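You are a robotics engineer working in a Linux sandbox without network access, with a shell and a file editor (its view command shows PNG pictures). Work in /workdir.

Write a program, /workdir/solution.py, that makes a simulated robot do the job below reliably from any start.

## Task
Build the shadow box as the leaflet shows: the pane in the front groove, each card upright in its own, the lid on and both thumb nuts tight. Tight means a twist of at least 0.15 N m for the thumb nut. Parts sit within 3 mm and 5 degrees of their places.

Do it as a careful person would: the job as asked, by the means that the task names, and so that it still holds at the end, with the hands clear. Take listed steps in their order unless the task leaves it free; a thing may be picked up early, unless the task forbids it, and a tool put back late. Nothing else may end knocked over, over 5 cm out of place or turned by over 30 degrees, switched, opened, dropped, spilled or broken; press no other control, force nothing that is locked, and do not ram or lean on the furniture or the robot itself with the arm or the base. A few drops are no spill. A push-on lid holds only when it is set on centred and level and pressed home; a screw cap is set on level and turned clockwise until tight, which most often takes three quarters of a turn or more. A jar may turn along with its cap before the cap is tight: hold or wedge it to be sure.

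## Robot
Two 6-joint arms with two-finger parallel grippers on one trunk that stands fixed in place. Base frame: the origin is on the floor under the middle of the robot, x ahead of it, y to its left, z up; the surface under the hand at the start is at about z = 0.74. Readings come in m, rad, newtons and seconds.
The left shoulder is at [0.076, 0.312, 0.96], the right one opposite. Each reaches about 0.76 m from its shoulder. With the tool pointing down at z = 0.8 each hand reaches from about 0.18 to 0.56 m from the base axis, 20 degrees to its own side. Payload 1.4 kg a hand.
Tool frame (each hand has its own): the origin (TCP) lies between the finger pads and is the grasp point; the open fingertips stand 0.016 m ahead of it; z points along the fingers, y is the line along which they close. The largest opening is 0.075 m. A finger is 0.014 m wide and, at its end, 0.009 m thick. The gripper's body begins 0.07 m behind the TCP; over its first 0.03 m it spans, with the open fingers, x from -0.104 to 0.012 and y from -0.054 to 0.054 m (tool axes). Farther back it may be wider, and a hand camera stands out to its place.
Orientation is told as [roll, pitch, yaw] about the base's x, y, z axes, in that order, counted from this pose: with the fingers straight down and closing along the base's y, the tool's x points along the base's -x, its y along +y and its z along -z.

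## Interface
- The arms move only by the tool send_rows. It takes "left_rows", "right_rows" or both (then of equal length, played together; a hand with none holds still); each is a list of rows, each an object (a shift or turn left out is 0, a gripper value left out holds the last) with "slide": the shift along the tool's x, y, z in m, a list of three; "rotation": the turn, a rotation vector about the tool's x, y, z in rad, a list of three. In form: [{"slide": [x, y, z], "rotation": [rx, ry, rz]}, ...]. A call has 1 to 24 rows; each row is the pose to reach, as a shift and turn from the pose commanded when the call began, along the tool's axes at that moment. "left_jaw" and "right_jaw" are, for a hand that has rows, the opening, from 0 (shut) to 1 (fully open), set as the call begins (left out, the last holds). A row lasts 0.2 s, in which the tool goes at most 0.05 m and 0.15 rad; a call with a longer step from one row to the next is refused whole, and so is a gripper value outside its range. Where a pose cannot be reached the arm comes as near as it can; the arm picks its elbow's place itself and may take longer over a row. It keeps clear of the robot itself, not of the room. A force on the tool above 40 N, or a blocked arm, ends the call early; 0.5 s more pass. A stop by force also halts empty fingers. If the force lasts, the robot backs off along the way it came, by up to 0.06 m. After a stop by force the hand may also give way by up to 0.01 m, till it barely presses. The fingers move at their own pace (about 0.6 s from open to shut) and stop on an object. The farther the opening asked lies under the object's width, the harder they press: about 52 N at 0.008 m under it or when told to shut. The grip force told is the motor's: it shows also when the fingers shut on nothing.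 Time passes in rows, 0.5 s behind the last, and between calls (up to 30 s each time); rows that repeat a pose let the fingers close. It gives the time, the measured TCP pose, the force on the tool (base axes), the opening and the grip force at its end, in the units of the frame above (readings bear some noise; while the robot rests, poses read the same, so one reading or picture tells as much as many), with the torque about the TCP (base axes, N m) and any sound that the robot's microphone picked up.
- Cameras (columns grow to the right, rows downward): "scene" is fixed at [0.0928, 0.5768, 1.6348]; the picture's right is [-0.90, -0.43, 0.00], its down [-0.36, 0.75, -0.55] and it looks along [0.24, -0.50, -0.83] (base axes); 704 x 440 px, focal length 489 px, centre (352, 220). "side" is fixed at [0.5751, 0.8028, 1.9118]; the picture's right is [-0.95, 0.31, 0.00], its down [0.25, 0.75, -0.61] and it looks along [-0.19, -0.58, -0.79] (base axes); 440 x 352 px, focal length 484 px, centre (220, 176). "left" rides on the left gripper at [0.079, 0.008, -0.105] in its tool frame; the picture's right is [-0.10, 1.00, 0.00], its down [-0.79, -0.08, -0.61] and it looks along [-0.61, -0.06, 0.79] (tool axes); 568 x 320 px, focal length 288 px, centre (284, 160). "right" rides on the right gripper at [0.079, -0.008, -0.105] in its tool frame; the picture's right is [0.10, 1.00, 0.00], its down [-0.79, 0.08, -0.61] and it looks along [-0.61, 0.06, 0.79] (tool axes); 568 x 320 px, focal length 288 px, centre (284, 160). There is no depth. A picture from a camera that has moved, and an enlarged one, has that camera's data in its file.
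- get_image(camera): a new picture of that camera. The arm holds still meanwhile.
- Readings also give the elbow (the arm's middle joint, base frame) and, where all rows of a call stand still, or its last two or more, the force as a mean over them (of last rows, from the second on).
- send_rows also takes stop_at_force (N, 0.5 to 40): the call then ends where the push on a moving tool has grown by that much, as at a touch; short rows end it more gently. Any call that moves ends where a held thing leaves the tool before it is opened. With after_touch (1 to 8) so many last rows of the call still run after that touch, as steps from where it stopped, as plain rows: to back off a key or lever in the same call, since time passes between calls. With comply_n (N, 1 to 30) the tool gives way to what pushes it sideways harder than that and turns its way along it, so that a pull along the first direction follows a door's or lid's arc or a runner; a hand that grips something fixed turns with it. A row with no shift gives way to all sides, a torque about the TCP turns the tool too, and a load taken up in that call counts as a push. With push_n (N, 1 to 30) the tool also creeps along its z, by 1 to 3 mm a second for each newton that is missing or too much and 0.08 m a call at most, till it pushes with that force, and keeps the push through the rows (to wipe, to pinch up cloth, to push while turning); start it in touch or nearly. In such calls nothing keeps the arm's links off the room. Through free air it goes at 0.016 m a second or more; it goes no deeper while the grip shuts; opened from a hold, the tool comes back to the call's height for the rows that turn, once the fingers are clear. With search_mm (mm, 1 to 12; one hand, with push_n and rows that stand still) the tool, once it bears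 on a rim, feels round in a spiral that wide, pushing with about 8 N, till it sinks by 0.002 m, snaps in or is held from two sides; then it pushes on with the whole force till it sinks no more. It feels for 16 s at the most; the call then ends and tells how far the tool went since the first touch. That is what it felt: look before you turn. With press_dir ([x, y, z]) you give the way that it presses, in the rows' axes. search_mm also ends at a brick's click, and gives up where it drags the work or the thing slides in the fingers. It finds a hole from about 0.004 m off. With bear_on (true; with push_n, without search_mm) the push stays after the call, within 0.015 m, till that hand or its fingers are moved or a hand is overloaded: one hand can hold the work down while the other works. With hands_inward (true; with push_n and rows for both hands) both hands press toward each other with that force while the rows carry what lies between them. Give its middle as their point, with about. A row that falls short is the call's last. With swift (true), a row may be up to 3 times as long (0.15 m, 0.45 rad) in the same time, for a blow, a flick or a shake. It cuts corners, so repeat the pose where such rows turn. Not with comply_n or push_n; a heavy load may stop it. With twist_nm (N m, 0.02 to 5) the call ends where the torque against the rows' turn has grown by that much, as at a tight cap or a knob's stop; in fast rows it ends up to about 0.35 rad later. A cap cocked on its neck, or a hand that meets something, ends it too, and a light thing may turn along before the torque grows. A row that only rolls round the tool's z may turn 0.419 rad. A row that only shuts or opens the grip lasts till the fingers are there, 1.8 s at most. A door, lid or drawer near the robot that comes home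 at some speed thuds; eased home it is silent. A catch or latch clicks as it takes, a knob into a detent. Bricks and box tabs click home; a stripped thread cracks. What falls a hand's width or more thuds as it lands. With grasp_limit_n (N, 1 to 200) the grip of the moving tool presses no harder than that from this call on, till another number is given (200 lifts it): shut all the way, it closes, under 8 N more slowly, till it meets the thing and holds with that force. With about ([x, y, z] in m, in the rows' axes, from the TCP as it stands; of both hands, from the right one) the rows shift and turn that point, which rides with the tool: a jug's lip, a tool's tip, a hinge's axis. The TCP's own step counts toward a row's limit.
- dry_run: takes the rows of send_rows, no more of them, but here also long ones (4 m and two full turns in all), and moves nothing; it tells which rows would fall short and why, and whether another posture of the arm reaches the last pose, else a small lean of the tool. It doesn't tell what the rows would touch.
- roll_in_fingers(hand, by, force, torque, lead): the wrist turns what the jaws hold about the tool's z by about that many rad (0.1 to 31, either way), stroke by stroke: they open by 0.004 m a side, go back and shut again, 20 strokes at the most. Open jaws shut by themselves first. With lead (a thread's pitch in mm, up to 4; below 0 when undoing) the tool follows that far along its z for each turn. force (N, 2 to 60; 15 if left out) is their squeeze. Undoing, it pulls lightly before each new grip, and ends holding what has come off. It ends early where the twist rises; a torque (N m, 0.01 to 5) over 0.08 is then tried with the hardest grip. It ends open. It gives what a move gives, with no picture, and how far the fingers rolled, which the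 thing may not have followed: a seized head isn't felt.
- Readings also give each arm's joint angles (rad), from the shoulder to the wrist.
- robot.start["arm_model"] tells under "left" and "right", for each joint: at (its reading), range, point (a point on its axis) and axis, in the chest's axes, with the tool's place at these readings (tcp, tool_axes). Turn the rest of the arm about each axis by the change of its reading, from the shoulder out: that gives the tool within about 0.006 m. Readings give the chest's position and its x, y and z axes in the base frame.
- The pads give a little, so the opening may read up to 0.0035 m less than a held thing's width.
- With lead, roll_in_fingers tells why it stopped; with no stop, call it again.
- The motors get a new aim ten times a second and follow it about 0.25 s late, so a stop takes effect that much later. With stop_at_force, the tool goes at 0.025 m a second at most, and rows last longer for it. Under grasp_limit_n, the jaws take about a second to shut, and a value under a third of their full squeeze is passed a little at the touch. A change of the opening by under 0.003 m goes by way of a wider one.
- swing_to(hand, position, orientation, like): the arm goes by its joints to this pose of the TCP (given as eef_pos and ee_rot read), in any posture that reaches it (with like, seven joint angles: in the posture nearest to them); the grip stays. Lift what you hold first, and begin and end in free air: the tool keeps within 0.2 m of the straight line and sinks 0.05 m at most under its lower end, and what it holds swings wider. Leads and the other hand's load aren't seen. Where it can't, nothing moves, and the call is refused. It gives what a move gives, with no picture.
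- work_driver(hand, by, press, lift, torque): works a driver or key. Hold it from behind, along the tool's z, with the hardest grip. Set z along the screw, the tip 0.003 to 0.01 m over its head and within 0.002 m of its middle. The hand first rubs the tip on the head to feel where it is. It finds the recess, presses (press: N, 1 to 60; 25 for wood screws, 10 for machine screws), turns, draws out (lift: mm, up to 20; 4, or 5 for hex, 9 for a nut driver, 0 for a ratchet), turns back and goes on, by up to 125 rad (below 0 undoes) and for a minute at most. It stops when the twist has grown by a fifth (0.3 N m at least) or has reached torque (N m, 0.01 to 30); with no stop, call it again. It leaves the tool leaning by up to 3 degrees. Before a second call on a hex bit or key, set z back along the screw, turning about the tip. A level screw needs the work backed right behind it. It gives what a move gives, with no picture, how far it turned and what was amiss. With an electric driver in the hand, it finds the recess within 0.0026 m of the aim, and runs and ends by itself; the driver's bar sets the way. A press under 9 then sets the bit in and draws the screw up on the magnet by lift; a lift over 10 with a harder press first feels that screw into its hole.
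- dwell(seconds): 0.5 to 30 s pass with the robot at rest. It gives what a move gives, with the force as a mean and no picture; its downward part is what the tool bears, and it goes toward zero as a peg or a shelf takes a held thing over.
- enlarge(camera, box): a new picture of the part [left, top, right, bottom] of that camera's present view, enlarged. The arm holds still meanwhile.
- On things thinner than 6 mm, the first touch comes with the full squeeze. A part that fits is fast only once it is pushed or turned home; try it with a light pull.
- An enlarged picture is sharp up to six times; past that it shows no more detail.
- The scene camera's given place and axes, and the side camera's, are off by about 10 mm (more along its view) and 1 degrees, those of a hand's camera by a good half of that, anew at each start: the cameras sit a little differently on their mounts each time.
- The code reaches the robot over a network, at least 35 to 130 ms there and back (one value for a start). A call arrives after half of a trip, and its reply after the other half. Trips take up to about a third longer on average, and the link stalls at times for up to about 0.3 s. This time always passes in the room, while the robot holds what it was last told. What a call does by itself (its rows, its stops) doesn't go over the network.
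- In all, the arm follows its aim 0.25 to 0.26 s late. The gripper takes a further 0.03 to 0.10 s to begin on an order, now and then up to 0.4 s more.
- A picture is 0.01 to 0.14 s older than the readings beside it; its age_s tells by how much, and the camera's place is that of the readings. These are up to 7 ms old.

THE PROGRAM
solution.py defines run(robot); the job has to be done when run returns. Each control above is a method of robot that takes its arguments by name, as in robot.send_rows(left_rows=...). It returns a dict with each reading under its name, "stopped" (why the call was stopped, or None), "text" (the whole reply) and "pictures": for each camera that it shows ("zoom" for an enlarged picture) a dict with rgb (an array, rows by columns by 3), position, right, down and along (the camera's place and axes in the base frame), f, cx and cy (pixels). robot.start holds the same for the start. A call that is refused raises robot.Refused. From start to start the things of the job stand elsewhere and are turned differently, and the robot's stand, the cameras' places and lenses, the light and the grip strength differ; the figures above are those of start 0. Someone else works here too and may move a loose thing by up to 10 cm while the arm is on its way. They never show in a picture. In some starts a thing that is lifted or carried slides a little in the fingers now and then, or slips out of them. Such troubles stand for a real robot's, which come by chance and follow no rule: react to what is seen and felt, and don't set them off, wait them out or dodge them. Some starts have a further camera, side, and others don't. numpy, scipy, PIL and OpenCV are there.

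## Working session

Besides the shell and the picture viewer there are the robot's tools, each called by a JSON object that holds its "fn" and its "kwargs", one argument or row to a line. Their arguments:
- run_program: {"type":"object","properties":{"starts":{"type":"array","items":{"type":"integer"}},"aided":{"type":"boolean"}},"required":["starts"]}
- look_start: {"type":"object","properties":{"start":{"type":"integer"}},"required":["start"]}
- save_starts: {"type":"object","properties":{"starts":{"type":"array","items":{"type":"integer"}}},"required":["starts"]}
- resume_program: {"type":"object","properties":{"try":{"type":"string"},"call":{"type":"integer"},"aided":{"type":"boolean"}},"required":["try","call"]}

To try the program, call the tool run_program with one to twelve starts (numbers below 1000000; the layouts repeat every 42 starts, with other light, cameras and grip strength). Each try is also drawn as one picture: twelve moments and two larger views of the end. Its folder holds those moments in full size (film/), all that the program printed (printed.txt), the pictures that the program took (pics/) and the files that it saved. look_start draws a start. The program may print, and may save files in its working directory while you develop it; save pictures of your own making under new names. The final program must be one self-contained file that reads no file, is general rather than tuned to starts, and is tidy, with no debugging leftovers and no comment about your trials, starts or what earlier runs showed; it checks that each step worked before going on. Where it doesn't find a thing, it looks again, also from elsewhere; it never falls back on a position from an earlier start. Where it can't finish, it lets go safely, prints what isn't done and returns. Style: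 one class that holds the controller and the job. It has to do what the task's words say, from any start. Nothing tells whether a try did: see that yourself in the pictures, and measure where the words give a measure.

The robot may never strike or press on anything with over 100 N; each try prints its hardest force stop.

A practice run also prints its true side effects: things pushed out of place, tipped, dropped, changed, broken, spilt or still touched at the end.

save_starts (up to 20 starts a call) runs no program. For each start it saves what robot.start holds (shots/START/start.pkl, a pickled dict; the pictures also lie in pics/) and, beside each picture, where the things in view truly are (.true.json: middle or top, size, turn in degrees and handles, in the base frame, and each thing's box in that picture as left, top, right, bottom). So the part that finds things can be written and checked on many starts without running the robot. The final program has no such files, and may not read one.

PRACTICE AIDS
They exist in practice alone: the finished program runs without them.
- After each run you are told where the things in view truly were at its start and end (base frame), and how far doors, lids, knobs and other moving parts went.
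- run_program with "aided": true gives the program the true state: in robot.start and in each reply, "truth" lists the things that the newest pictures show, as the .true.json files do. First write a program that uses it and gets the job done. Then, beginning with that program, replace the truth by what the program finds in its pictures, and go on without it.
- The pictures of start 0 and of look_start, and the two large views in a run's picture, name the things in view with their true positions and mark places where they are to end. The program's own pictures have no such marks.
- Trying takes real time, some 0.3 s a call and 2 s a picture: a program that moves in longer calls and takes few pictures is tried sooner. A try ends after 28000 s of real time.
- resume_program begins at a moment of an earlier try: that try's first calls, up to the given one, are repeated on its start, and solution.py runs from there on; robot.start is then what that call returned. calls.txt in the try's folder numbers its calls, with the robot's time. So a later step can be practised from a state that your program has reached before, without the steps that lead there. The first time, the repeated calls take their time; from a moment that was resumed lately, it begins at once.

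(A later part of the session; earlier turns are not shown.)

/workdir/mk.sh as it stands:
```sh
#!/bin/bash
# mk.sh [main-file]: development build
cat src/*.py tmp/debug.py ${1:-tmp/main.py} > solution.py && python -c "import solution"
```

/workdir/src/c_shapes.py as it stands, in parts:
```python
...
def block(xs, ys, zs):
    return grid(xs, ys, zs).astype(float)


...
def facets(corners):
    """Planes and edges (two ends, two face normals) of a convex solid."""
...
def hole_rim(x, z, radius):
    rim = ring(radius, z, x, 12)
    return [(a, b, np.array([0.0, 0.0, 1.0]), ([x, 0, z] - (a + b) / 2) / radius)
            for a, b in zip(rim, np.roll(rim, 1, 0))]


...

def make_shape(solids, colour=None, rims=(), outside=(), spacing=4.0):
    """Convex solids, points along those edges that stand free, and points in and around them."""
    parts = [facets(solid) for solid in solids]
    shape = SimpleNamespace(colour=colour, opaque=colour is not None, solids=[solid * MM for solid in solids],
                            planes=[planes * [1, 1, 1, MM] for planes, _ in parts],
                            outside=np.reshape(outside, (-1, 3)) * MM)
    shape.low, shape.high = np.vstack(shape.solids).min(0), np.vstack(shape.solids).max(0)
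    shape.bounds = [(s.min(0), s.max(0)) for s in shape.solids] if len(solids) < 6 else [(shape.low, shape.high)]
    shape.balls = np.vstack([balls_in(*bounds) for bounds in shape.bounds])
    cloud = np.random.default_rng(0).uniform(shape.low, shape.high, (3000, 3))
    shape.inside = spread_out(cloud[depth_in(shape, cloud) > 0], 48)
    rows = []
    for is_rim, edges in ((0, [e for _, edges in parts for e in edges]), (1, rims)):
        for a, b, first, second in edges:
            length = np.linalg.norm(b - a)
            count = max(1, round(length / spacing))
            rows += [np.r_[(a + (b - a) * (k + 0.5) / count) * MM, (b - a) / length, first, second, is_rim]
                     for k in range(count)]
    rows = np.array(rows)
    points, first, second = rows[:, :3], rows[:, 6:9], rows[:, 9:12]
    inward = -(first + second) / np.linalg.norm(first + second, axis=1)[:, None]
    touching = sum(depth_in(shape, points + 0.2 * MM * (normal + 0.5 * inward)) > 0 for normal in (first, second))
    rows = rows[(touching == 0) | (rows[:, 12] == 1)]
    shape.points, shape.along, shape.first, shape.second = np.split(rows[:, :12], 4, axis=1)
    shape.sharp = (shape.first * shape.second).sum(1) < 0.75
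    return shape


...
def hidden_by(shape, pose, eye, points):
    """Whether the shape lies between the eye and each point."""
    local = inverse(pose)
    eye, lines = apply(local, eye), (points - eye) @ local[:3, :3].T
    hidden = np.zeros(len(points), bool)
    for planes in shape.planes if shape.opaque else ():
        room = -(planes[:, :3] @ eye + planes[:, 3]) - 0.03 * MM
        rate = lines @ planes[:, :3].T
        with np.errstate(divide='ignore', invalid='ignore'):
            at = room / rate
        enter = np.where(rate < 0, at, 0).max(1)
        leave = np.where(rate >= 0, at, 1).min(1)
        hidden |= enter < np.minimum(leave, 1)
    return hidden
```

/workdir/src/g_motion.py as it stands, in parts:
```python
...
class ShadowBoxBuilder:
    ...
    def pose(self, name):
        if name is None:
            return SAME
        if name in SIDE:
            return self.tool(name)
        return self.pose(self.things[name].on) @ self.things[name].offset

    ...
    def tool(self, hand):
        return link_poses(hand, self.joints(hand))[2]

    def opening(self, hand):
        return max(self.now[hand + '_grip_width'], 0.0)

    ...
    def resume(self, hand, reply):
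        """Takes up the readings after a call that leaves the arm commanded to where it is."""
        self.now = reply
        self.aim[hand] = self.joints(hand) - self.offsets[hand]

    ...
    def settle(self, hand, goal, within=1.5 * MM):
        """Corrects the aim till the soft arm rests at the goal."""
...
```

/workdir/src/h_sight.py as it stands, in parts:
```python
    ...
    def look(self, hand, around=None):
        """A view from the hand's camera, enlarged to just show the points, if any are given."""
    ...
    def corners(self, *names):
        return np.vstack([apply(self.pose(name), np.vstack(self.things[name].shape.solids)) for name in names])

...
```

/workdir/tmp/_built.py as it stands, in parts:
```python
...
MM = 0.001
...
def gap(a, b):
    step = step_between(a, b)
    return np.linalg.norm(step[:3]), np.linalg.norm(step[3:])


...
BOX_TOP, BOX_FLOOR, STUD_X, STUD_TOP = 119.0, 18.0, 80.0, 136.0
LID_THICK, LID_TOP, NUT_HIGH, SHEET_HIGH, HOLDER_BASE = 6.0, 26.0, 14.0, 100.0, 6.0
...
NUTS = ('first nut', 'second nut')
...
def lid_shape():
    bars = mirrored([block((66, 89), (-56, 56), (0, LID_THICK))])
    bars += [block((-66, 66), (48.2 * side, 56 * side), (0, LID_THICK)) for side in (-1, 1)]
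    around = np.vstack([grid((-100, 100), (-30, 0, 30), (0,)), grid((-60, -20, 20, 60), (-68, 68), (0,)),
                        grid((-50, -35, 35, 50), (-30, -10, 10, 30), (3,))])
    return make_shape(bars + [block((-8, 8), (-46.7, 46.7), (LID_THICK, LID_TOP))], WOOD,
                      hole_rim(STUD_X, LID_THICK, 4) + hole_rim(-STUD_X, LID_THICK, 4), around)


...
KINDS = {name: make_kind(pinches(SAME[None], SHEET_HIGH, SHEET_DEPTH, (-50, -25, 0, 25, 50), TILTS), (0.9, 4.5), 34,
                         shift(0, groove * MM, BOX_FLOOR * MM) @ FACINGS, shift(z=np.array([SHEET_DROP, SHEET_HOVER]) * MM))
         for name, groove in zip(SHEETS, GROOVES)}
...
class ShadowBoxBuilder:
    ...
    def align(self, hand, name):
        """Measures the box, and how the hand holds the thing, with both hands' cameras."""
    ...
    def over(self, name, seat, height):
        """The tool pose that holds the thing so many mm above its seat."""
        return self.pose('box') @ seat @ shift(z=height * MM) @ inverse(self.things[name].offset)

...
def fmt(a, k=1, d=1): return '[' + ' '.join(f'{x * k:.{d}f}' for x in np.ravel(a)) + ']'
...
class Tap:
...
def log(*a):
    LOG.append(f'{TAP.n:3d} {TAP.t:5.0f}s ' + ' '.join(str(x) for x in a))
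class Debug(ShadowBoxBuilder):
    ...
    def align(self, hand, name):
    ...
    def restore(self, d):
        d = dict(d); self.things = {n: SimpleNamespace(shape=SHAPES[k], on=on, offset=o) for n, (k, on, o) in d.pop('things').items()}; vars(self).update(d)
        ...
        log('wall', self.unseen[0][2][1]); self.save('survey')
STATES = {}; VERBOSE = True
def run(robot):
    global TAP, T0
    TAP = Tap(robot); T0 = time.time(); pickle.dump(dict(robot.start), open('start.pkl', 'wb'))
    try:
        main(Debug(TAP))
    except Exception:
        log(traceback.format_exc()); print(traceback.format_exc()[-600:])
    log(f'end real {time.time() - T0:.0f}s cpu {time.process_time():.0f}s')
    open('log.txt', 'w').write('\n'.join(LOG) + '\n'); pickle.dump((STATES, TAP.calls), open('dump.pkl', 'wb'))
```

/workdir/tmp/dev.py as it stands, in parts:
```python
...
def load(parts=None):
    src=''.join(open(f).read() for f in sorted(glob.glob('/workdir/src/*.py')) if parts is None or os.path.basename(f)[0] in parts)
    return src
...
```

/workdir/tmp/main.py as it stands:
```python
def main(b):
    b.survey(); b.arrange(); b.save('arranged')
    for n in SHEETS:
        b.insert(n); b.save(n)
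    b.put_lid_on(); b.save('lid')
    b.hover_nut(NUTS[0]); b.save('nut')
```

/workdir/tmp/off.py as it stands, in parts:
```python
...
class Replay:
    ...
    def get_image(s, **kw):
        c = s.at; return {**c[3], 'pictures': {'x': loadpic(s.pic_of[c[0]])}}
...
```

```bash
cd /workdir; cat runs/013_start19/log.txt | cut -c1-210 | grep -v "^ *[0-9]* *[0-9]*s *\(travel\|slide\)" | head -230
```

```text
 45    60s cal 13 of 14 [-1.4 0.1 0.2 3.2 1.6 -1.7] [1.3 0.3 -0.5 -0.6 0.0 0.9]
 45    60s cal 14 of 14 [-1.3 0.4 -0.0 3.1 1.6 -1.6] [1.2 0.3 -0.4 -0.7 0.0 0.9]
 45    60s   find village holder 4 share 0.47 n 1836  15.8s
 45    60s   find pane holder 4 share 0.49 n 1249  12.7s
 45    60s   find lid 4 share 0.56 n 518  2.6s
 45    60s   find first nut 14 share 0.47 n 73  3.4s
 45    60s   find second nut 14 share 0.37 n 69  3.4s
 46    60s box [0.324 -0.056 0.740] 91 err [-2.4 8.0 2.0] 1.5 tilt 0 ['studs']
 46    60s village holder [0.520 0.151 0.738] -95 err [-7.3 15.1 -1.7] 2.0 tilt 0 ['village', 'snow', 'mountain', 'backing']
 46    60s pane holder [0.519 -0.243 0.738] -98 err [4.8 12.2 -2.3] 1.4 tilt 0 ['pane', 'fir', 'hill', 'sky']
 46    60s lid [0.310 0.215 0.742] 87 err [-10.5 8.3 1.7] 1.6 tilt 0 []
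 46    60s first nut [0.351 -0.201 0.739] 1 err [2.2 8.1 -1.0] -46.3 tilt 0 []
 46    60s second nut [0.333 -0.293 0.738] 0 err [4.1 5.7 -2.1] -84.7 tilt 0 []
 46    60s leaflet [0.676 -0.215 0.740] -78  []
 46    60s wall -0.4900000000000001
 46    60s ==  survey real 268s cpu 87s
 46    60s SHOVE village holder [-2.6 -33.4 0.0][0.0 0.0 10.0]
 47    94s GRASP village holder left [-0 -24 102] tilt -0
 49    97s   find village holder [49] share 0.69 n 758 [-2.2 -2.1 1.2][0.0 0.2 -0.1] 0.7s
 53   103s   grasped True w 1.7
 63   112s   find village holder [63] share 0.61 n 690 [2.5 0.2 0.9][-0.2 0.5 -0.2] 0.6s
 63   112s   shoved, off [2.9 0.2 0.9][-0.2 0.5 -0.1] err [-9.8 13.6 0.9] 1.9 tilt 0
 63   112s SHOVE pane holder [-4.0 -11.6 0.0][0.0 0.0 -10.0]
 63   112s GRASP pane holder right [0 -24 102] tilt -0
 65   118s   find pane holder [65] share 0.58 n 635 [1.7 -2.1 2.1][0.0 0.2 0.2] 0.5s
 68   123s   grasped True w 1.5
 76   131s   find pane holder [76] share 0.68 n 665 [2.5 1.2 0.2][-0.4 -0.5 1.1] 0.5s
 76   131s   shoved, off [1.9 3.3 0.2][-0.4 -0.5 1.6] err [1.4 11.0 0.2] 2.0 tilt 0
 76   131s ==  arranged real 329s cpu 95s
 77   135s GRASP backing left [-8 0 100] tilt -30
 79   137s   find village holder [79] share 0.16 n 144 [3.8 2.9 -2.3][0.0 -0.8 -0.4] 0.6s
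 79   137s   find village holder [79] share 0.56 n 518 [2.2 12.7 5.3][1.7 -0.9 -0.2] 2.8s
 85   148s   grasped True w 1.8
 90   154s   find box [89] share 0.74 n 419 [0.5 -0.8 1.5][0.1 -0.4 -0.2] 0.3s
 90   154s   find box [90] share 0.81 n 288 [-2.3 1.3 1.4][0.1 0.2 -0.0] 0.2s
 90   154s   find left [89, 90] share 0.73 n 207 [5.2 -0.5 3.7][0.6 0.8 -0.1] 0.2s
 90   154s   ALIGN True [-5.5 -1.1 127.6][-0.4 1.1 -0.4] mid believed [-4.6 -0.7 127.6] true [-4.0 -1.0 128.0] tilt 1
 93   157s   find box [92] share 0.79 n 352 [2.2 -1.4 -1.3][-0.2 -0.1 0.0] 0.3s
 93   157s   find box [93] share 0.82 n 342 [-2.3 3.1 0.6][0.3 0.1 -0.3] 0.2s
 93   157s   find left [92, 93] share 0.77 n 238 [-0.2 -0.1 -0.3][0.0 0.1 0.1] 0.3s
 93   157s   ALIGN True [-1.5 0.8 105.4][0.0 0.3 -0.0] mid believed [-1.2 0.7 105.4] true [-1.0 1.0 105.0] tilt 1
 96   159s   find box [95] share 0.76 n 323 [2.3 -2.9 -0.5][-0.3 -0.1 0.3] 0.3s
 96   159s   find box [96] share 0.82 n 390 [-2.0 3.1 0.1][0.3 0.1 -0.4] 0.2s
 96   159s   find left [95, 96] share 0.77 n 232 [0.4 -0.1 -0.1][-0.1 -0.0 0.0] 0.2s
 96   159s   ALIGN True [0.2 0.1 93.0][0.2 0.1 -0.1] mid believed [0.3 -0.0 93.0] true [0.0 -0.0 93.0] tilt 0
 99   162s   find box [98] share 0.77 n 400 [1.9 -2.6 -0.3][-0.3 -0.1 0.4] 0.3s
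 99   162s   find box [99] share 0.82 n 494 [-1.1 1.2 0.1][0.3 0.2 0.1] 0.2s
 99   162s   find left [98, 99] share 0.77 n 164 [-0.4 -0.7 -0.1][-0.5 0.1 -0.2] 0.2s
 99   162s   ALIGN True [1.2 0.0 57.1][0.6 0.1 0.0] mid believed [1.2 -0.5 57.1] true [1.0 -0.0 56.0] tilt 0
102   169s ==  backing real 392s cpu 103s
103   172s GRASP sky right [33 -0 100] tilt -30
105   175s   find pane holder [105] share 0.65 n 551 [1.8 1.7 -1.5][0.5 0.1 0.3] 0.5s
110   181s   grasped True w 1.5
115   188s   find box [114] share 0.82 n 516 [-2.2 -2.4 1.3][-0.5 0.5 0.2] 0.4s
115   188s   find box [115] share 0.73 n 382 [3.4 0.9 -0.4][0.3 -0.2 0.3] 0.3s
115   188s   find right [114, 115] share 0.59 n 181 [-3.4 0.3 -3.1][-0.1 0.5 -0.9] 0.3s
115   188s   ALIGN True [2.4 -0.3 138.3][0.2 -0.5 0.5] mid believed [2.0 -0.5 138.3] true [2.0 -0.0 138.0] tilt 1
119   192s   find box [118] share 0.82 n 390 [-3.0 -1.5 0.4][-0.3 0.3 -0.1] 0.3s
119   192s   find box [119] share 0.69 n 405 [2.4 1.5 -0.6][0.4 -0.4 -0.1] 0.3s
119   192s   find right [118, 119] share 0.69 n 227 [1.0 0.3 -0.3][0.2 -0.1 0.2] 0.3s
119   192s   ALIGN True [1.4 -0.7 104.2][0.5 -0.2 0.1] mid believed [1.2 -1.1 104.2] true [1.0 -1.0 104.0] tilt 0
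122   195s   find box [121] share 0.81 n 341 [-2.4 -1.4 0.6][-0.4 0.4 0.1] 0.3s
122   195s   find box [122] share 0.67 n 396 [2.2 1.2 -0.4][0.4 -0.3 -0.1] 0.3s
122   195s   find right [121, 122] share 0.58 n 162 [-0.5 0.2 -0.2][0.0 0.1 0.0] 0.2s
122   195s   ALIGN True [-0.1 -0.1 89.9][0.4 0.1 -0.1] mid believed [-0.1 -0.4 89.9] true [0.0 -0.0 89.0] tilt 0
125   198s   find box [124] share 0.80 n 337 [-2.2 -1.1 0.4][-0.4 0.3 0.1] 0.3s
125   198s   find box [125] share 0.68 n 487 [3.5 0.2 -0.6][0.1 -1.1 -0.3] 0.3s
125   198s   find right [124, 125] share 0.55 n 131 [2.2 -0.1 0.6][-0.2 -1.0 0.0] 0.2s
125   198s   ALIGN True [0.5 -0.4 54.4][-0.5 0.1 -0.1] mid believed [0.6 0.0 54.4] true [1.0 -0.0 54.0] tilt 0
128   204s ==  sky real 452s cpu 110s
129   206s GRASP mountain left [-5 0 101] tilt -20
131   209s   find village holder [131] share 0.67 n 584 [-2.8 -9.0 -5.7][-1.3 0.3 0.0] 0.6s
134   214s   grasped True w 1.3
139   220s   find box [138] share 0.69 n 513 [-1.8 1.5 -1.5][0.1 0.6 -0.1] 0.5s
139   220s   find box [139] share 0.75 n 474 [-1.2 0.7 0.9][-0.0 0.1 0.2] 0.4s
139   220s   find left [138, 139] share 0.57 n 280 [-1.1 -0.8 0.7][0.5 0.5 -0.1] 0.3s
139   220s   ALIGN True [-1.0 -3.1 132.5][-1.0 1.7 -0.9] mid believed [0.5 -2.2 132.4] true [1.0 -3.0 132.0] tilt 2
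143   224s   find box [142] share 0.68 n 418 [1.5 -1.1 -0.2][0.0 -0.2 -0.3] 0.5s
143   224s   find box [143] share 0.71 n 483 [-0.8 0.3 0.5][-0.0 0.2 0.4] 0.4s
143   224s   find left [142, 143] share 0.61 n 306 [-0.4 -0.6 -0.1][-0.3 0.1 0.0] 0.3s
143   224s   ALIGN True [0.0 -1.2 106.0][0.1 0.4 0.0] mid believed [0.4 -1.4 106.0] true [1.0 -1.0 105.0] tilt 0
146   227s   find box [145] share 0.71 n 408 [0.7 -0.3 -0.5][0.1 -0.2 -0.3] 0.4s
146   227s   find box [146] share 0.72 n 495 [-1.5 1.2 -0.3][-0.0 0.5 0.5] 0.4s
146   227s   find left [145, 146] share 0.62 n 304 [0.9 -0.2 0.3][-0.2 -0.4 0.1] 0.3s
146   227s   ALIGN True [-0.3 -0.2 89.8][0.2 0.3 0.1] mid believed [-0.0 -0.3 89.8] true [0.0 -1.0 89.0] tilt 0
149   231s   find box [148] share 0.68 n 468 [1.4 -1.3 0.4][0.0 -0.5 -0.5] 0.5s
149   231s   find box [149] share 0.71 n 501 [-0.9 1.5 -1.4][-0.0 0.7 0.5] 0.4s
149   231s   find left [148, 149] share 0.59 n 251 [0.7 -0.1 0.3][-0.0 -0.3 -0.1] 0.3s
149   231s   ALIGN True [-0.9 -0.1 57.1][0.0 -0.0 0.2] mid believed [-1.0 -0.1 57.1] true [-1.0 0.0 57.0] tilt 0
152   237s ==  mountain real 507s cpu 117s
153   240s GRASP hill right [3 -0 102] tilt -10
155   242s   find pane holder [155] share 0.68 n 551 [-2.1 -2.5 1.0][-0.3 0.3 0.2] 0.4s
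160   248s   grasped True w 1.7
165   255s   find box [164] share 0.73 n 596 [-3.7 -2.1 2.9][-0.3 -0.1 -0.3] 0.6s
165   255s   find box [165] share 0.62 n 437 [4.7 1.6 -1.3][0.4 -0.3 0.1] 0.5s
165   255s   find right [164, 165] share 0.58 n 337 [-1.2 0.5 -0.2][0.1 0.3 -0.4] 0.3s
165   255s   ALIGN True [-2.1 0.6 130.2][-0.1 -1.0 1.1] mid believed [-3.0 0.7 130.2] true [-3.0 0.0 130.0] tilt 1
169   259s   find box [168] share 0.72 n 514 [-4.6 -1.6 1.2][-0.4 0.3 -0.0] 0.6s
169   259s   find box [169] share 0.57 n 445 [5.6 0.9 -0.5][0.4 -0.4 0.1] 0.5s
169   259s   find right [168, 169] share 0.61 n 354 [0.6 -0.1 -0.5][-0.0 -0.0 0.1] 0.3s
169   259s   ALIGN True [2.7 -1.4 104.2][0.3 -0.5 0.2] mid believed [2.2 -1.7 104.2] true [2.0 -2.0 104.0] tilt 1
172   262s   find box [171] share 0.72 n 499 [-5.5 -0.9 0.5][-0.4 0.4 -0.1] 0.6s
172   262s   find box [172] share 0.58 n 450 [5.0 1.3 -1.5][0.5 -0.5 0.0] 0.5s
172   262s   find right [171, 172] share 0.62 n 349 [0.6 0.0 0.0][-0.0 -0.3 0.0] 0.3s
172   262s   ALIGN True [0.8 0.1 92.9][0.4 0.1 -0.0] mid believed [0.9 -0.2 92.9] true [1.0 -1.0 92.0] tilt 0
175   266s   find box [174] share 0.76 n 602 [-4.9 -1.0 1.6][-0.4 0.5 0.1] 0.6s
175   266s   find box [175] share 0.67 n 466 [6.0 1.0 -2.0][0.3 -0.9 -0.2] 0.5s
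175   266s   find right [174, 175] share 0.62 n 296 [0.9 -0.0 0.7][0.0 -0.2 0.0] 0.3s
175   266s   ALIGN True [1.6 0.4 56.2][0.1 -0.1 -0.1] mid believed [1.5 0.3 56.2] true [1.0 0.0 56.0] tilt 0
178   273s ==  hill real 569s cpu 126s
179   277s GRASP village left [-5 0 101] tilt -20
181   279s   find village holder [181] share 0.73 n 437 [1.1 0.0 -0.6][-0.0 -0.0 -0.1] 0.3s
185   285s   grasped True w 1.9
190   290s   find box [189] share 0.68 n 588 [1.6 1.2 1.6][0.1 0.2 0.1] 0.7s
190   290s   find box [190] share 0.63 n 409 [-3.7 -0.7 -1.4][-0.1 0.1 0.1] 0.5s
190   290s   find left [189, 190] share 0.42 n 233 [-0.9 -0.3 -1.1][0.7 0.7 0.1] 0.3s
190   290s   ALIGN True [1.1 -1.8 134.0][-0.9 0.7 -1.0] mid believed [1.8 -1.0 134.0] true [2.0 -2.0 134.0] tilt 1
196   297s   find box [195] share 0.69 n 554 [3.9 0.8 1.4][0.1 -0.2 -0.1] 0.7s
196   297s   find box [196] share 0.58 n 518 [-4.4 -1.2 -0.9][-0.3 0.6 0.1] 0.6s
196   297s   find left [195, 196] share 0.44 n 240 [1.4 -0.1 0.3][0.2 -0.6 0.0] 0.3s
196   297s   ALIGN True [-1.5 -0.4 103.1][-0.4 0.1 -0.1] mid believed [-1.4 -0.0 103.1] true [-1.0 -1.0 103.0] tilt 0
199   300s   find box [198] share 0.71 n 560 [4.3 1.0 1.1][0.2 -0.6 -0.1] 0.7s
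199   300s   find box [199] share 0.56 n 531 [-4.6 0.7 -1.6][-0.1 0.6 -0.0] 0.6s
199   300s   find left [198, 199] share 0.45 n 209 [0.2 0.0 0.4][0.2 0.1 -0.1] 0.3s
199   300s   ALIGN True [-1.0 -0.2 91.2][-0.4 0.1 0.2] mid believed [-1.0 0.2 91.2] true [0.0 -1.0 92.0] tilt 0
202   304s   find box [201] share 0.72 n 581 [4.6 -0.5 1.5][0.2 -0.6 0.0] 0.6s
202   304s   find box [202] share 0.60 n 606 [-4.7 0.2 -1.8][-0.3 0.8 0.0] 0.5s
202   304s   find left [201, 202] share 0.45 n 157 [0.7 0.1 0.3][0.0 -0.3 -0.2] 0.3s
202   304s   ALIGN True [0.8 0.0 57.5][-0.2 -0.2 0.1] mid believed [0.6 0.2 57.5] true [1.0 -1.0 58.0] tilt 1
205   311s ==  village real 637s cpu 135s
206   332s GRASP fir right [5 -0 101] tilt -20
208   335s   find pane holder [208] share 0.63 n 341 [-0.9 1.9 0.5][0.0 0.2 0.2] 0.2s
211   340s   grasped True w 1.7
216   346s   find box [215] share 0.68 n 669 [-2.7 -2.0 1.6][-0.0 0.1 0.1] 0.8s
216   346s   find box [216] share 0.55 n 389 [4.9 -0.6 -0.0][0.0 -0.3 -0.0] 0.7s
216   346s   find right [215, 216] share 0.49 n 317 [-1.6 0.4 6.8][-0.1 1.1 -0.6] 0.3s
216   346s   ALIGN True [-3.1 -4.2 125.6][-0.4 -0.8 1.1] mid believed [-3.8 -3.8 125.6] true [-4.0 -4.0 125.0] tilt 1
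219   349s   find box [218] share 0.69 n 652 [-4.8 0.6 0.2][-0.1 0.3 0.0] 0.8s
219   349s   find box [219] share 0.54 n 461 [4.5 0.0 -0.8][0.3 -0.7 -0.0] 0.7s
219   349s   find right [218, 219] share 0.48 n 306 [0.9 0.1 0.0][-0.0 -0.3 0.1] 0.3s
219   349s   ALIGN True [0.4 -0.9 104.9][-0.1 -0.5 0.0] mid believed [-0.1 -0.8 104.9] true [0.0 -1.0 104.0] tilt 1
222   353s   find box [221] share 0.72 n 684 [-4.4 -0.2 1.0][-0.3 0.7 -0.0] 0.6s
222   353s   find box [222] share 0.52 n 498 [4.5 0.7 -0.4][0.3 -0.8 0.0] 0.4s
222   353s   find right [221, 222] share 0.45 n 261 [0.3 0.0 -0.2][0.1 -0.2 0.1] 0.2s
222   353s   ALIGN True [1.2 -0.2 89.1][-0.2 -0.1 -0.3] mid believed [1.1 -0.0 89.1] true [1.0 -0.0 88.0] tilt 0
225   357s   find box [224] share 0.77 n 749 [-4.4 -0.6 0.4][-0.3 0.7 -0.0] 0.8s
225   357s   find box [225] share 0.55 n 582 [5.2 1.2 -1.3][0.3 -0.9 0.1] 0.6s
225   357s   find right [224, 225] share 0.51 n 223 [1.0 -0.2 0.5][-0.1 -0.2 0.0] 0.3s
225   357s   ALIGN True [0.7 0.2 55.0][0.0 0.1 -0.2] mid believed [0.8 0.2 55.0] true [1.0 -0.0 55.0] tilt 0
228   364s ==  fir real 726s cpu 161s
229   367s GRASP snow left [-5 0 101] tilt -20
231   370s   find village holder [231] share 0.85 n 267 [-0.3 -1.1 0.1][0.1 0.2 -0.1] 0.2s
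234   374s   grasped True w 1.7
239   380s   find box [238] share 0.68 n 741 [0.6 0.0 0.5][0.1 0.2 -0.3] 0.9s
239   380s   find box [239] share 0.52 n 466 [-3.3 -1.0 -0.7][-0.3 0.4 0.4] 0.7s
239   380s   find left [238, 239] share 0.46 n 237 [1.5 -0.0 -0.5][1.0 0.1 -0.1] 0.3s
239   380s   ALIGN True [-2.9 -3.3 135.1][-1.2 0.4 -0.7] mid believed [-2.6 -2.2 135.1] true [-1.0 -4.0 135.0] tilt 1
243   385s   find box [242] share 0.69 n 723 [3.2 1.0 0.7][0.3 -0.4 -0.4] 1.0s
243   385s   find box [243] share 0.50 n 580 [-3.7 0.5 -0.5][-0.3 0.5 0.1] 0.6s
243   385s   find left [242, 243] share 0.45 n 242 [0.1 0.1 -0.1][0.0 -0.1 -0.2] 0.3s
243   385s   ALIGN True [-0.6 1.0 104.3][-0.4 0.1 0.3] mid believed [-0.5 1.3 104.3] true [1.0 0.0 105.0] tilt 1
246   389s   find box [245] share 0.73 n 762 [3.6 -0.4 0.4][0.3 -0.5 -0.1] 0.9s
246   389s   find box [246] share 0.49 n 607 [-4.2 0.7 -0.0][-0.3 0.6 -0.1] 0.8s
246   389s   find left [245, 246] share 0.40 n 192 [-0.0 0.2 0.3][0.1 0.1 -0.2] 0.3s
246   389s   ALIGN True [0.4 0.1 87.7][-0.5 0.1 0.5] mid believed [0.5 0.5 87.7] true [1.0 -1.0 88.0] tilt 1
249   393s   find box [248] share 0.72 n 755 [4.9 -1.1 0.9][0.3 -0.6 0.1] 1.0s
249   393s   find box [249] share 0.52 n 691 [-4.6 1.2 -0.7][-0.3 0.8 0.0] 0.7s
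249   393s   find left [248, 249] share 0.47 n 165 [0.1 0.0 0.3][0.0 0.2 -0.1] 0.2s
249   393s   ALIGN True [0.0 0.4 55.6][-0.1 0.6 0.4] mid believed [0.6 0.5 55.6] true [1.0 -1.0 57.0] tilt 1
252   401s ==  snow real 795s cpu 172s
253   405s GRASP pane right [5 -0 101] tilt -20
255   407s   find pane holder [255] share 0.80 n 225 [0.0 -1.2 -1.1][0.1 -0.0 0.1] 0.1s
258   412s   grasped True w 1.7
263   417s   find box [262] share 0.77 n 945 [-1.8 -3.5 1.3][0.0 -0.1 0.2] 1.1s
263   417s   find box [263] share 0.40 n 472 [3.6 1.7 -0.9][0.2 -0.2 -0.0] 0.9s
263   417s   find right [262, 263] share 0.72 n 207 [-1.0 0.2 -0.9][-0.0 0.5 -0.4] 0.3s
263   417s   ALIGN True [3.0 -3.3 133.5][0.0 -0.6 0.5] mid believed [2.5 -3.3 133.5] true [3.0 -4.0 133.0] tilt 1
267   423s   find box [266] share 0.79 n 965 [-3.5 -1.7 1.0][-0.2 0.2 0.0] 1.0s
267   423s   find box [267] share 0.49 n 639 [4.2 2.6 -1.8][0.3 -0.6 0.1] 0.8s
267   423s   find right [266, 267] share 0.71 n 216 [1.3 0.2 0.0][0.2 -0.3 0.1] 0.2s
267   423s   ALIGN True [0.5 0.6 105.0][0.3 -0.3 -0.1] mid believed [0.2 0.4 105.0] true [1.0 0.0 105.0] tilt 0
270   427s   find box [269] share 0.79 n 964 [-4.1 -2.5 1.8][-0.3 0.6 -0.1] 0.9s
270   427s   find box [270] share 0.52 n 719 [4.9 1.1 -0.9][0.1 -0.8 -0.1] 0.9s
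270   427s   find right [269, 270] share 0.69 n 179 [0.1 -0.1 -0.3][-0.0 -0.1 -0.3] 0.2s
270   427s   ALIGN True [0.3 0.3 90.6][0.1 -0.1 0.2] mid believed [0.2 0.2 90.6] true [-0.0 -1.0 90.0] tilt 0
273   431s   find box [272] share 0.78 n 956 [-4.9 -1.1 1.0][-0.1 0.8 0.1] 1.0s
273   431s   find box [273] share 0.53 n 870 [4.3 1.4 -1.4][0.2 -0.9 -0.3] 0.9s
273   431s   find right [272, 273] share 0.74 n 178 [0.7 0.3 1.5][0.1 1.0 0.1] 0.2s
273   431s   ALIGN True [2.7 0.0 53.3][0.2 -1.3 -0.0] mid believed [1.6 -0.2 53.3] true [1.0 -1.0 55.0] tilt 0
276   439s ==  pane real 865s cpu 184s
277   441s GRASP lid left [0 3 26] tilt -10
279   444s   find lid [279] share 0.57 n 171 [-0.1 0.4 1.2][0.3 -0.7 0.1] 0.1s
282   448s   grasped True w 15.1
287   455s   find box [286] share 0.32 n 425 [-0.6 0.4 -0.9][-0.2 0.4 0.2] 0.9s
287   455s   find box [287] share 0.17 n 175 [-1.2 0.3 -1.1][0.7 0.4 0.2] 0.9s
287   455s   find left [286, 287] share 0.49 n 349 [0.3 -1.2 -0.4][-0.1 0.5 0.0] 0.4s
287   455s   ALIGN True [-1.8 -3.2 48.9][0.9 -0.3 -0.6] mid believed [-1.8 -3.4 48.9] true [-3.0 -3.0 47.0] tilt 1
294   462s   find box [293] share 0.23 n 239 [-0.1 -0.2 -0.5][0.0 0.1 -0.1] 0.7s
294   462s   find box [293] share 0.23 n 239 [-0.1 -0.2 -0.5][0.0 0.1 -0.1] 4.4s
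294   462s   ALIGN False [-0.7 0.3 22.4][-0.0 0.0 0.1] mid believed [-0.7 0.3 22.4] true [0.0 -1.0 19.0] tilt 1
299   471s   find box [298] share 0.22 n 220 [-0.1 -0.4 -0.3][0.0 0.2 -0.0] 0.9s
299   471s   find box [298] share 0.22 n 220 [-0.1 -0.4 -0.3][0.0 0.2 -0.0] 4.6s
299   471s   ALIGN False [0.1 -0.4 21.5][-0.2 -0.3 -0.0] mid believed [0.0 -0.3 21.5] true [0.0 -1.0 19.0] tilt 1
302   478s   find box [301] share 0.14 n 106 [-0.6 -1.1 -0.4][-0.2 0.2 -0.1] 1.0s
302   478s   find box [301] share 0.14 n 106 [-0.6 -1.1 -0.4][-0.2 0.2 -0.1] 4.5s
302   478s   ALIGN False [0.3 -0.6 2.6][-0.2 0.4 0.3] mid believed [0.4 -0.5 2.6] true [0.0 0.0 0.0] tilt 0
304   487s ==  lid real 962s cpu 205s
305   490s GRASP first nut right [0 0 19] tilt -0
307   498s   find first nut [307] share 0.40 n 17 [-0.1 1.0 -0.4][0.0 -0.0 0.2] 0.1s
311   503s   grasped True w 23.1
316   508s   find box [315] share 0.22 n 271 [-1.8 -0.1 2.8][0.0 0.8 0.0] 1.2s
316   508s   find box [315] share 0.22 n 268 [-1.9 -0.1 2.8][0.0 0.8 0.1] 5.1s
316   508s   ALIGN False [2.2 -0.7 39.1][-0.1 -0.3 0.1] mid believed [2.2 -0.7 39.1] true [1.3 -1.8 39.0] tilt 0
321   518s   find box [320] share 0.22 n 267 [-1.4 0.0 2.8][0.0 0.7 0.1] 1.4s
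321   518s   find box [320] share 0.22 n 268 [-1.4 -0.0 2.8][0.0 0.7 0.1] 5.9s
321   518s   ALIGN False [0.5 -0.6 17.2][-0.2 0.1 -0.0] mid believed [0.5 -0.6 17.2] true [-0.6 -2.1 18.0] tilt 0
326   528s   find box [325] share 0.23 n 272 [-1.3 0.3 2.5][0.1 0.7 0.1] 1.3s
326   528s   find box [325] share 0.23 n 272 [-1.3 0.3 2.5][0.1 0.7 0.1] 5.8s
326   528s   ALIGN False [0.1 -0.0 14.4][-0.2 0.0 -0.1] mid believed [0.1 -0.0 14.4] true [-0.6 -2.1 15.0] tilt 0
326   528s ==  nut real 1058s cpu 232s
326   528s end real 1058s cpu 232s
```

```bash
cd /workdir; for s in 16 0 3; do echo == $s; grep -v "^ \|^Trace" runs/013_start$s/log.txt | head -3;  grep "find\|cal" runs/013_start$s/log.txt | cut -c1-150; done
```

```text
== 16
<run_path>.Stuck: not found: first nut, second nut

 45    62s cal 10 of 14 [0.6 0.1 0.0 -3.1 -1.1 -0.8] [-1.5 -0.4 0.4 -0.2 -0.7 -3.3]
 45    62s cal 11 of 14 [0.6 0.2 -0.0 -3.2 -1.1 -1.0] [-1.7 -0.4 0.5 -0.4 -0.7 -3.5]
 45    62s   find village holder 4 share 0.37 n 1989  16.6s
 45    62s   find pane holder 4 share 0.40 n 713  12.0s
 45    62s   find lid 4 share 0.54 n 542  2.6s
 45    62s   find first nut 14 share 0.28 n 54  3.6s
 45    62s   find second nut 14 share 0.28 n 54  3.8s
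 51    99s   find first nut 16 share 0.28 n 54  4.5s
 51    99s   find second nut 16 share 0.28 n 54  4.8s
 57   120s   find first nut 18 share 0.28 n 64  5.1s
 57   120s   find second nut 18 share 0.28 n 64  4.9s
 63   139s   find first nut 20 share 0.27 n 102  5.9s
 63   139s   find second nut 20 share 0.27 n 102  6.0s
 63   139s Traceback (most recent call last):
== 0
<run_path>.Stuck: not found: second nut

 44    62s cal 9 of 14 [-0.3 -0.3 0.3 -1.6 -1.6 4.9] [-1.4 0.1 0.0 0.6 -0.5 0.3]
 44    62s cal 11 of 14 [-0.5 -0.3 0.4 -1.6 -1.6 4.9] [-1.3 0.4 -0.2 0.4 -0.5 0.2]
 44    62s   find village holder 4 share 0.32 n 1240  16.1s
 44    62s   find pane holder 4 share 0.35 n 985  12.8s
 44    62s   find lid 4 share 0.59 n 477  2.7s
 44    62s   find first nut 14 share 0.30 n 118  3.9s
 44    62s   find second nut 14 share 0.17 n 27  3.6s
 50    99s   find second nut 16 share 0.25 n 59  4.4s
 56   115s   find second nut 18 share 0.27 n 70  5.0s
 62   129s   find second nut 20 share 0.25 n 87  5.6s
 62   129s Traceback (most recent call last):
== 3
<run_path>.Stuck: not found: village holder

 44    56s cal 11 of 14 [-0.2 0.4 -0.1 0.5 0.2 -4.4] [-1.4 -0.1 -0.2 -0.1 -3.3 -2.0]
 44    56s cal 13 of 14 [-0.3 0.3 0.0 0.3 0.1 -4.6] [-1.3 -0.1 -0.2 -0.1 -3.3 -1.9]
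 44    56s   find village holder 4 share 0.30 n 1248  16.0s
 44    56s   find pane holder 4 share 0.43 n 743  11.6s
 44    56s   find lid 4 share 0.44 n 601  3.1s
 44    56s   find first nut 14 share 0.37 n 117  3.9s
 44    56s   find second nut 14 share 0.36 n 75  3.9s
 50    95s   find village holder 6 share 0.28 n 1764  22.9s
 56   131s   find village holder 8 share 0.25 n 2011  31.3s
 62   169s   find village holder 10 share 0.26 n 2558  37.2s
 62   169s Traceback (most recent call last):
```

View /workdir/runs/013_start19/film.png

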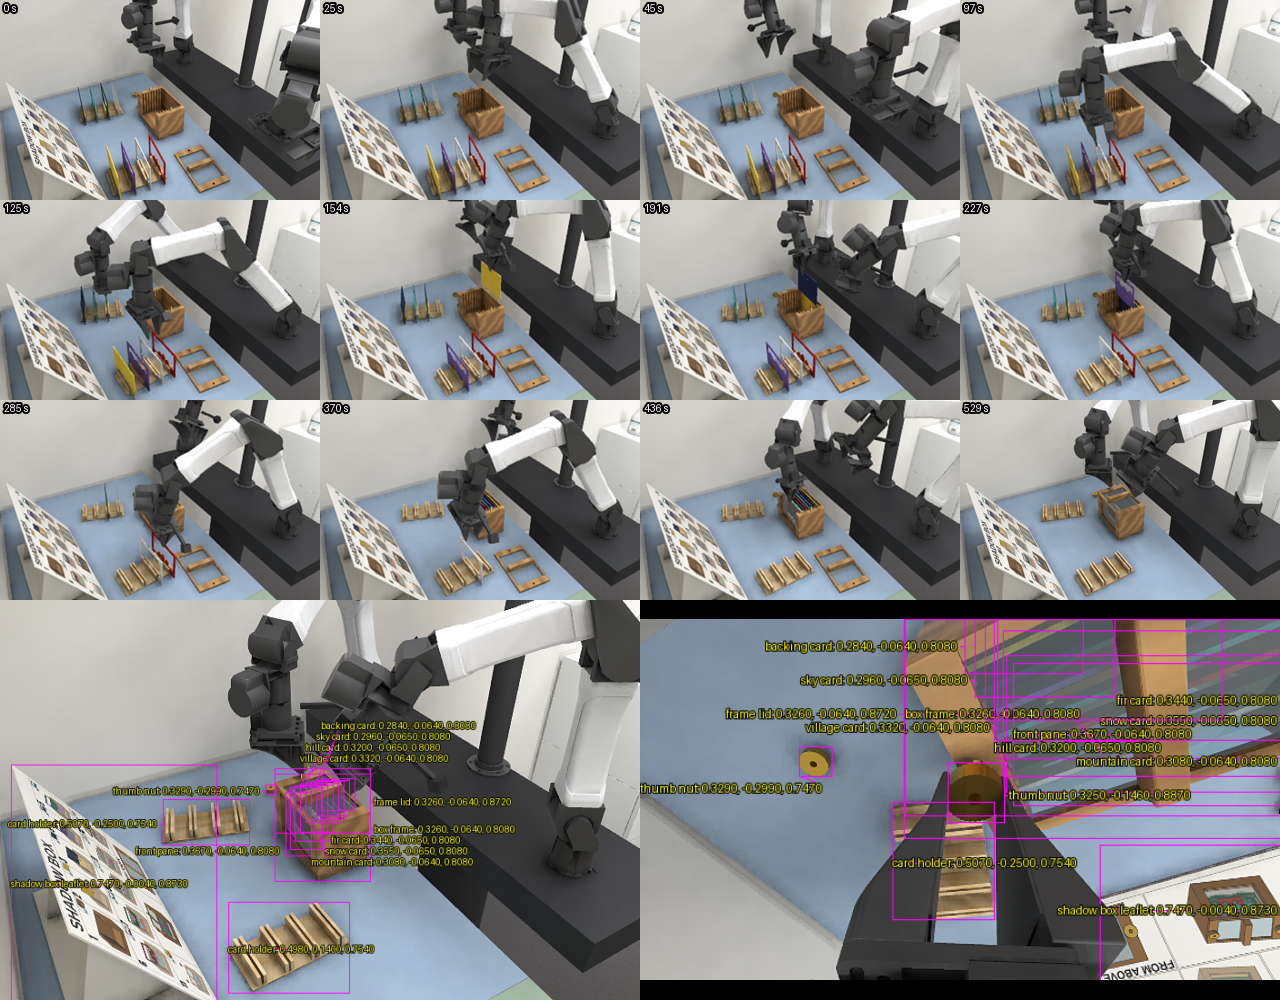

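```bash
cd /workdir; ls runs/013_start19/ | tail -30 | tr '\n' ' '; python -c "
import cv2,numpy as np
r='runs/013_start19/'
ims=[cv2.imread(r+f) for f in ['f286_box.jpg','f287_box.jpg','f293_box.jpg','f301_box.jpg','f320_box.jpg','f325_box.jpg']]
cv2.imwrite('tmp/a.png',np.vstack([np.hstack(ims[i:i+2]) for i in (0,2,4)]))"
```

```text
f266_right.jpg f267_box.jpg f267_right.jpg f269_box.jpg f269_right.jpg f270_box.jpg f270_right.jpg f272_box.jpg f272_right.jpg f273_box.jpg f273_right.jpg f279_lid.jpg f286_box.jpg f286_left.jpg f287_box.jpg f287_left.jpg f293_box.jpg f298_box.jpg f301_box.jpg f307_firstnut.jpg f315_box.jpg f320_box.jpg f325_box.jpg film film.png log.txt pics printed.txt solution.py start.pkl 
```

View /workdir/tmp/a.png

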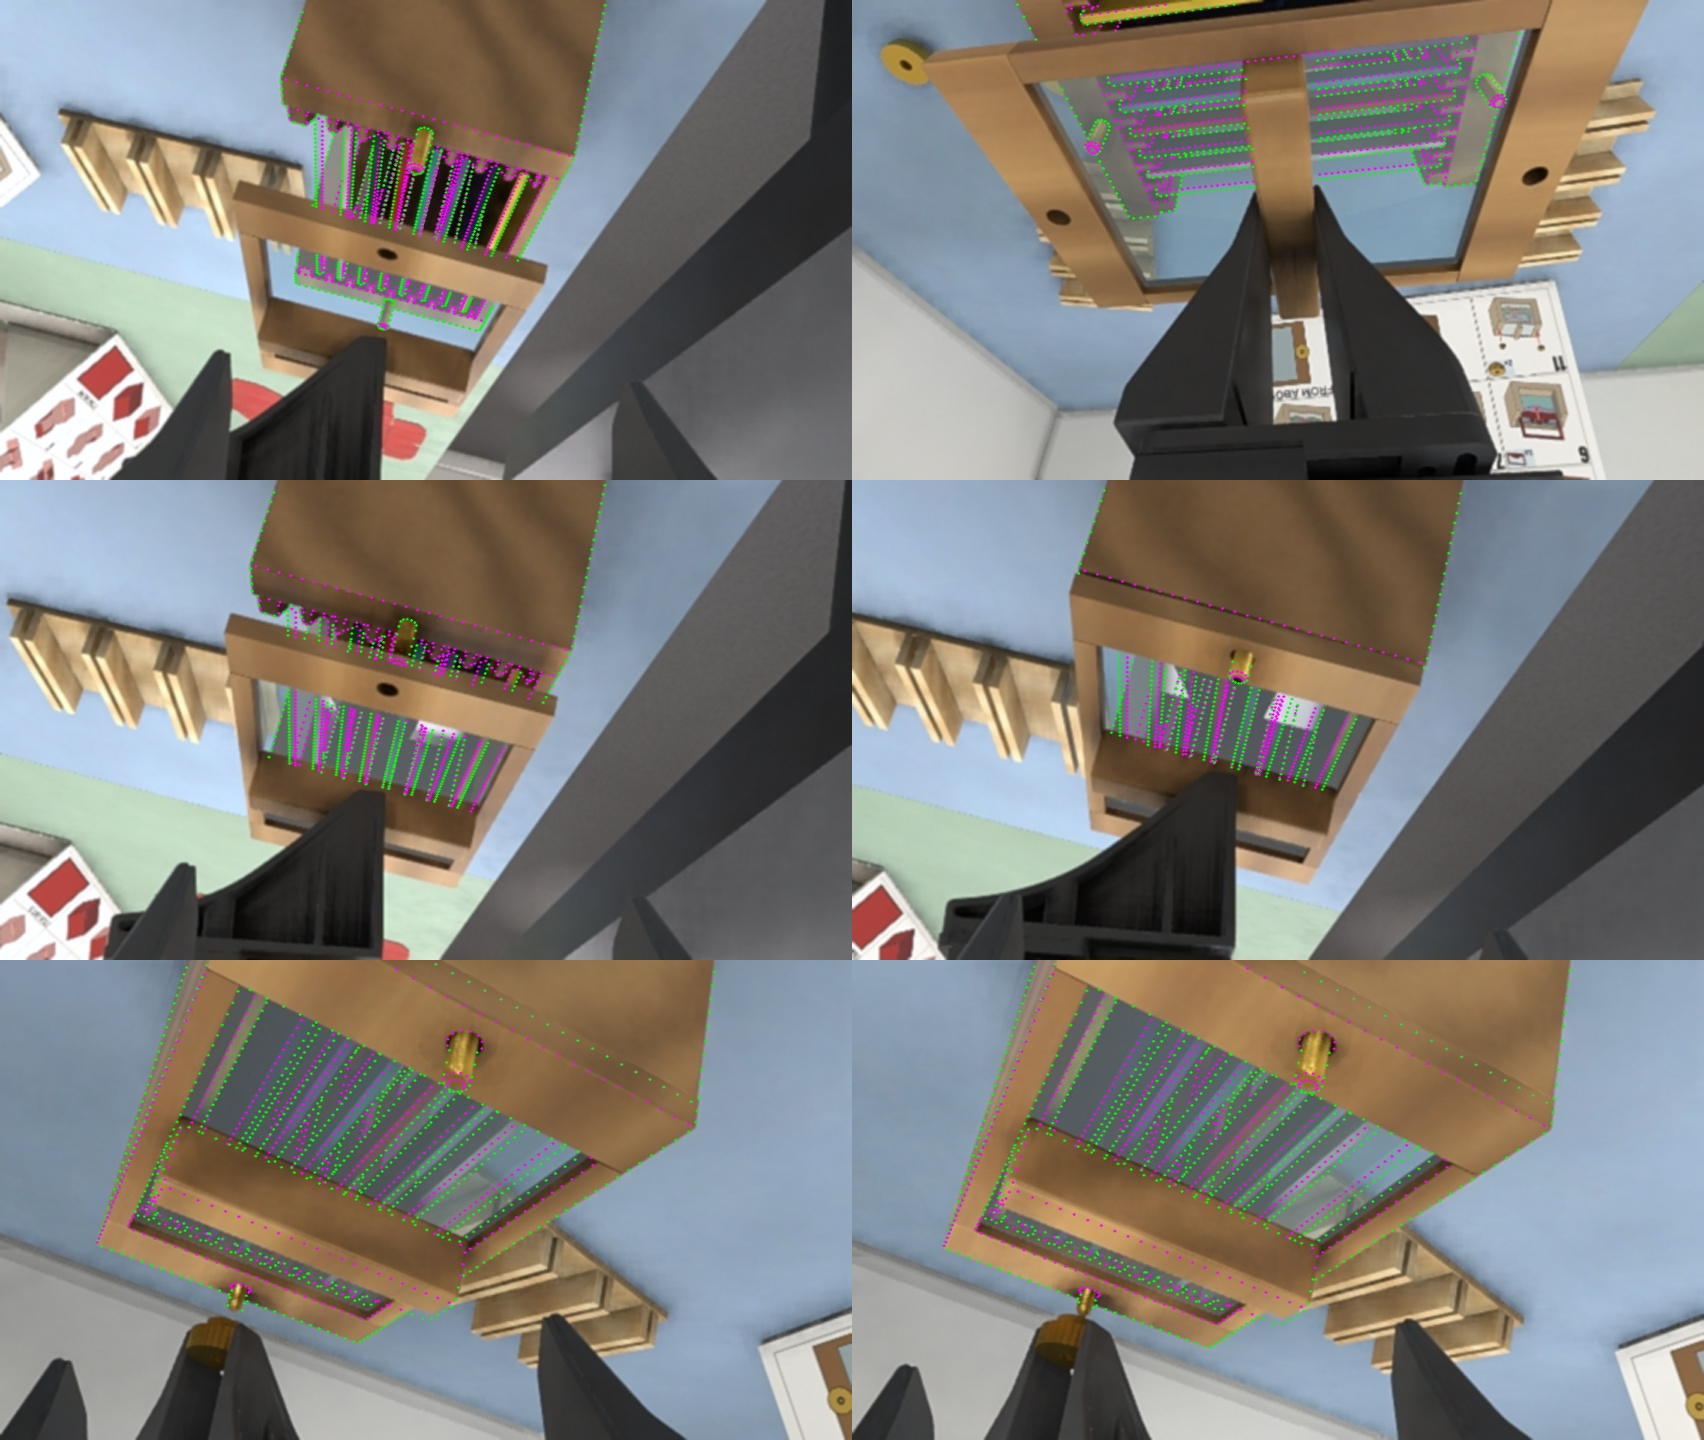

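```bash
cd /workdir; python - <<'E'
import re
p='src/c_shapes.py'; s=open(p).read()
s=s.replace('''def make_shape(solids, colour=None, rims=(), outside=(), spacing=4.0):
    """Convex solids, points along those edges that stand free, and points in and around them."""''','''def make_shape(solids, colour=None, rims=(), outside=(), spacing=4.0, glass=()):
    """Convex solids, points along those edges that stand free, and points in and around them."""''')
s=s.replace('''    shape.low, shape.high = np.vstack(shape.solids).min(0)''','''    shape.screens = shape.planes * shape.opaque + [facets(solid)[0] * [1, 1, 1, MM] for solid in glass]
    shape.low, shape.high = np.vstack(shape.solids).min(0)''')
s=s.replace("for planes in shape.planes if shape.opaque else ():","for planes in shape.screens:")
open(p,'w').write(s)
p='src/d_parts.py'; s=open(p).read()
s=s.replace('''hole_rim(STUD_X, LID_THICK, 4) + hole_rim(-STUD_X, LID_THICK, 4), around)''','''hole_rim(STUD_X, LID_THICK, 4) + hole_rim(-STUD_X, LID_THICK, 4), around,
                      glass=[block((-66, 66), (-48.2, 48.2), (2, 4))])''')
open(p,'w').write(s)
p='tmp/debug.py'; s=open(p).read()
s=s.replace('''    TAP = Tap(robot); T0 = time.time(); pickle.dump(dict(robot.start), open('start.pkl', 'wb'))
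    try:
        main(Debug(TAP))''','''    TAP = Tap(robot); T0 = time.time()
    if RESUME:
        folder, call = RESUME; TAP.start = pickle.load(open(f'/workdir/runs/{folder}/start.pkl', 'rb'))
        states, calls = pickle.load(open(f'/workdir/runs/{folder}/dump.pkl', 'rb'))[:2]
        TAP.calls = [c for c in calls if c[0] <= call]; TAP.n = call; STATES.update({k: v for k, v in states.items() if k <= call})
    pickle.dump(dict(TAP.start), open('start.pkl', 'wb'))
    try:
        b = Debug(TAP)
        if RESUME: b.restore(states[call]); b.now = [c[3] for c in TAP.calls if 'left_joint angles' in c[3]][-1]
        main(b)''').replace("STATES = {}; VERBOSE = True","STATES = {}; VERBOSE = True; RESUME = None")
open(p,'w').write(s)
E
cat > tmp/r1.py <<'E'
RESUME = ('013_start19', 326)
def nutlog(b, tag):
    TAP.get_image(camera='scene')
    n = [t for t in TAP.truth if t['name'] == 'thumb nut']
    log(tag, [(t['centre'], t['yaw'], t.get('tilt')) for t in n], 'tool', fmt(b.tool('right')[:3, 3], 1e3), 'F', fmt(b.now['right_ft_force']), 'T', fmt(b.now['right_wrist_torque'], 1, 2), f"w {b.opening('right')*1e3:.1f}")
def main(b):
    hand, name = 'right', NUTS[0]
    seat = min(KINDS[name].seats, key=lambda s: sum(gap(b.pose('box') @ s, b.pose(name)) * np.array([1, .05])))
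    for h in (14, 13):
        b.align(hand, name)
        b.settle(hand, b.over(name, seat, h), MM)
    b.align(hand, name); nutlog(b, 'before')
    b.resume(hand, TAP.send_rows(right_rows=[{}] * 6, push_n=8, search_mm=4)); log(b.now['text'][:1500])
    b.align(hand, name); nutlog(b, 'searched')
    for k in range(4):
        b.resume(hand, TAP.roll_in_fingers(hand=hand, by=3.0, lead=1.0, torque=0.25)); log([k for k in b.now]); log(b.now['text'][:1500] if k == 0 else '')
        b.look('left', b.corners('box', name)); b.look(hand); nutlog(b, 'rolled')
E
./mk.sh tmp/r1.py; tail -3 runs/013_start19/calls.txt | cut -c1-200
```

```text
324 528.4 s send_rows
325 528.4 s enlarge
326 528.5 s get_image
```

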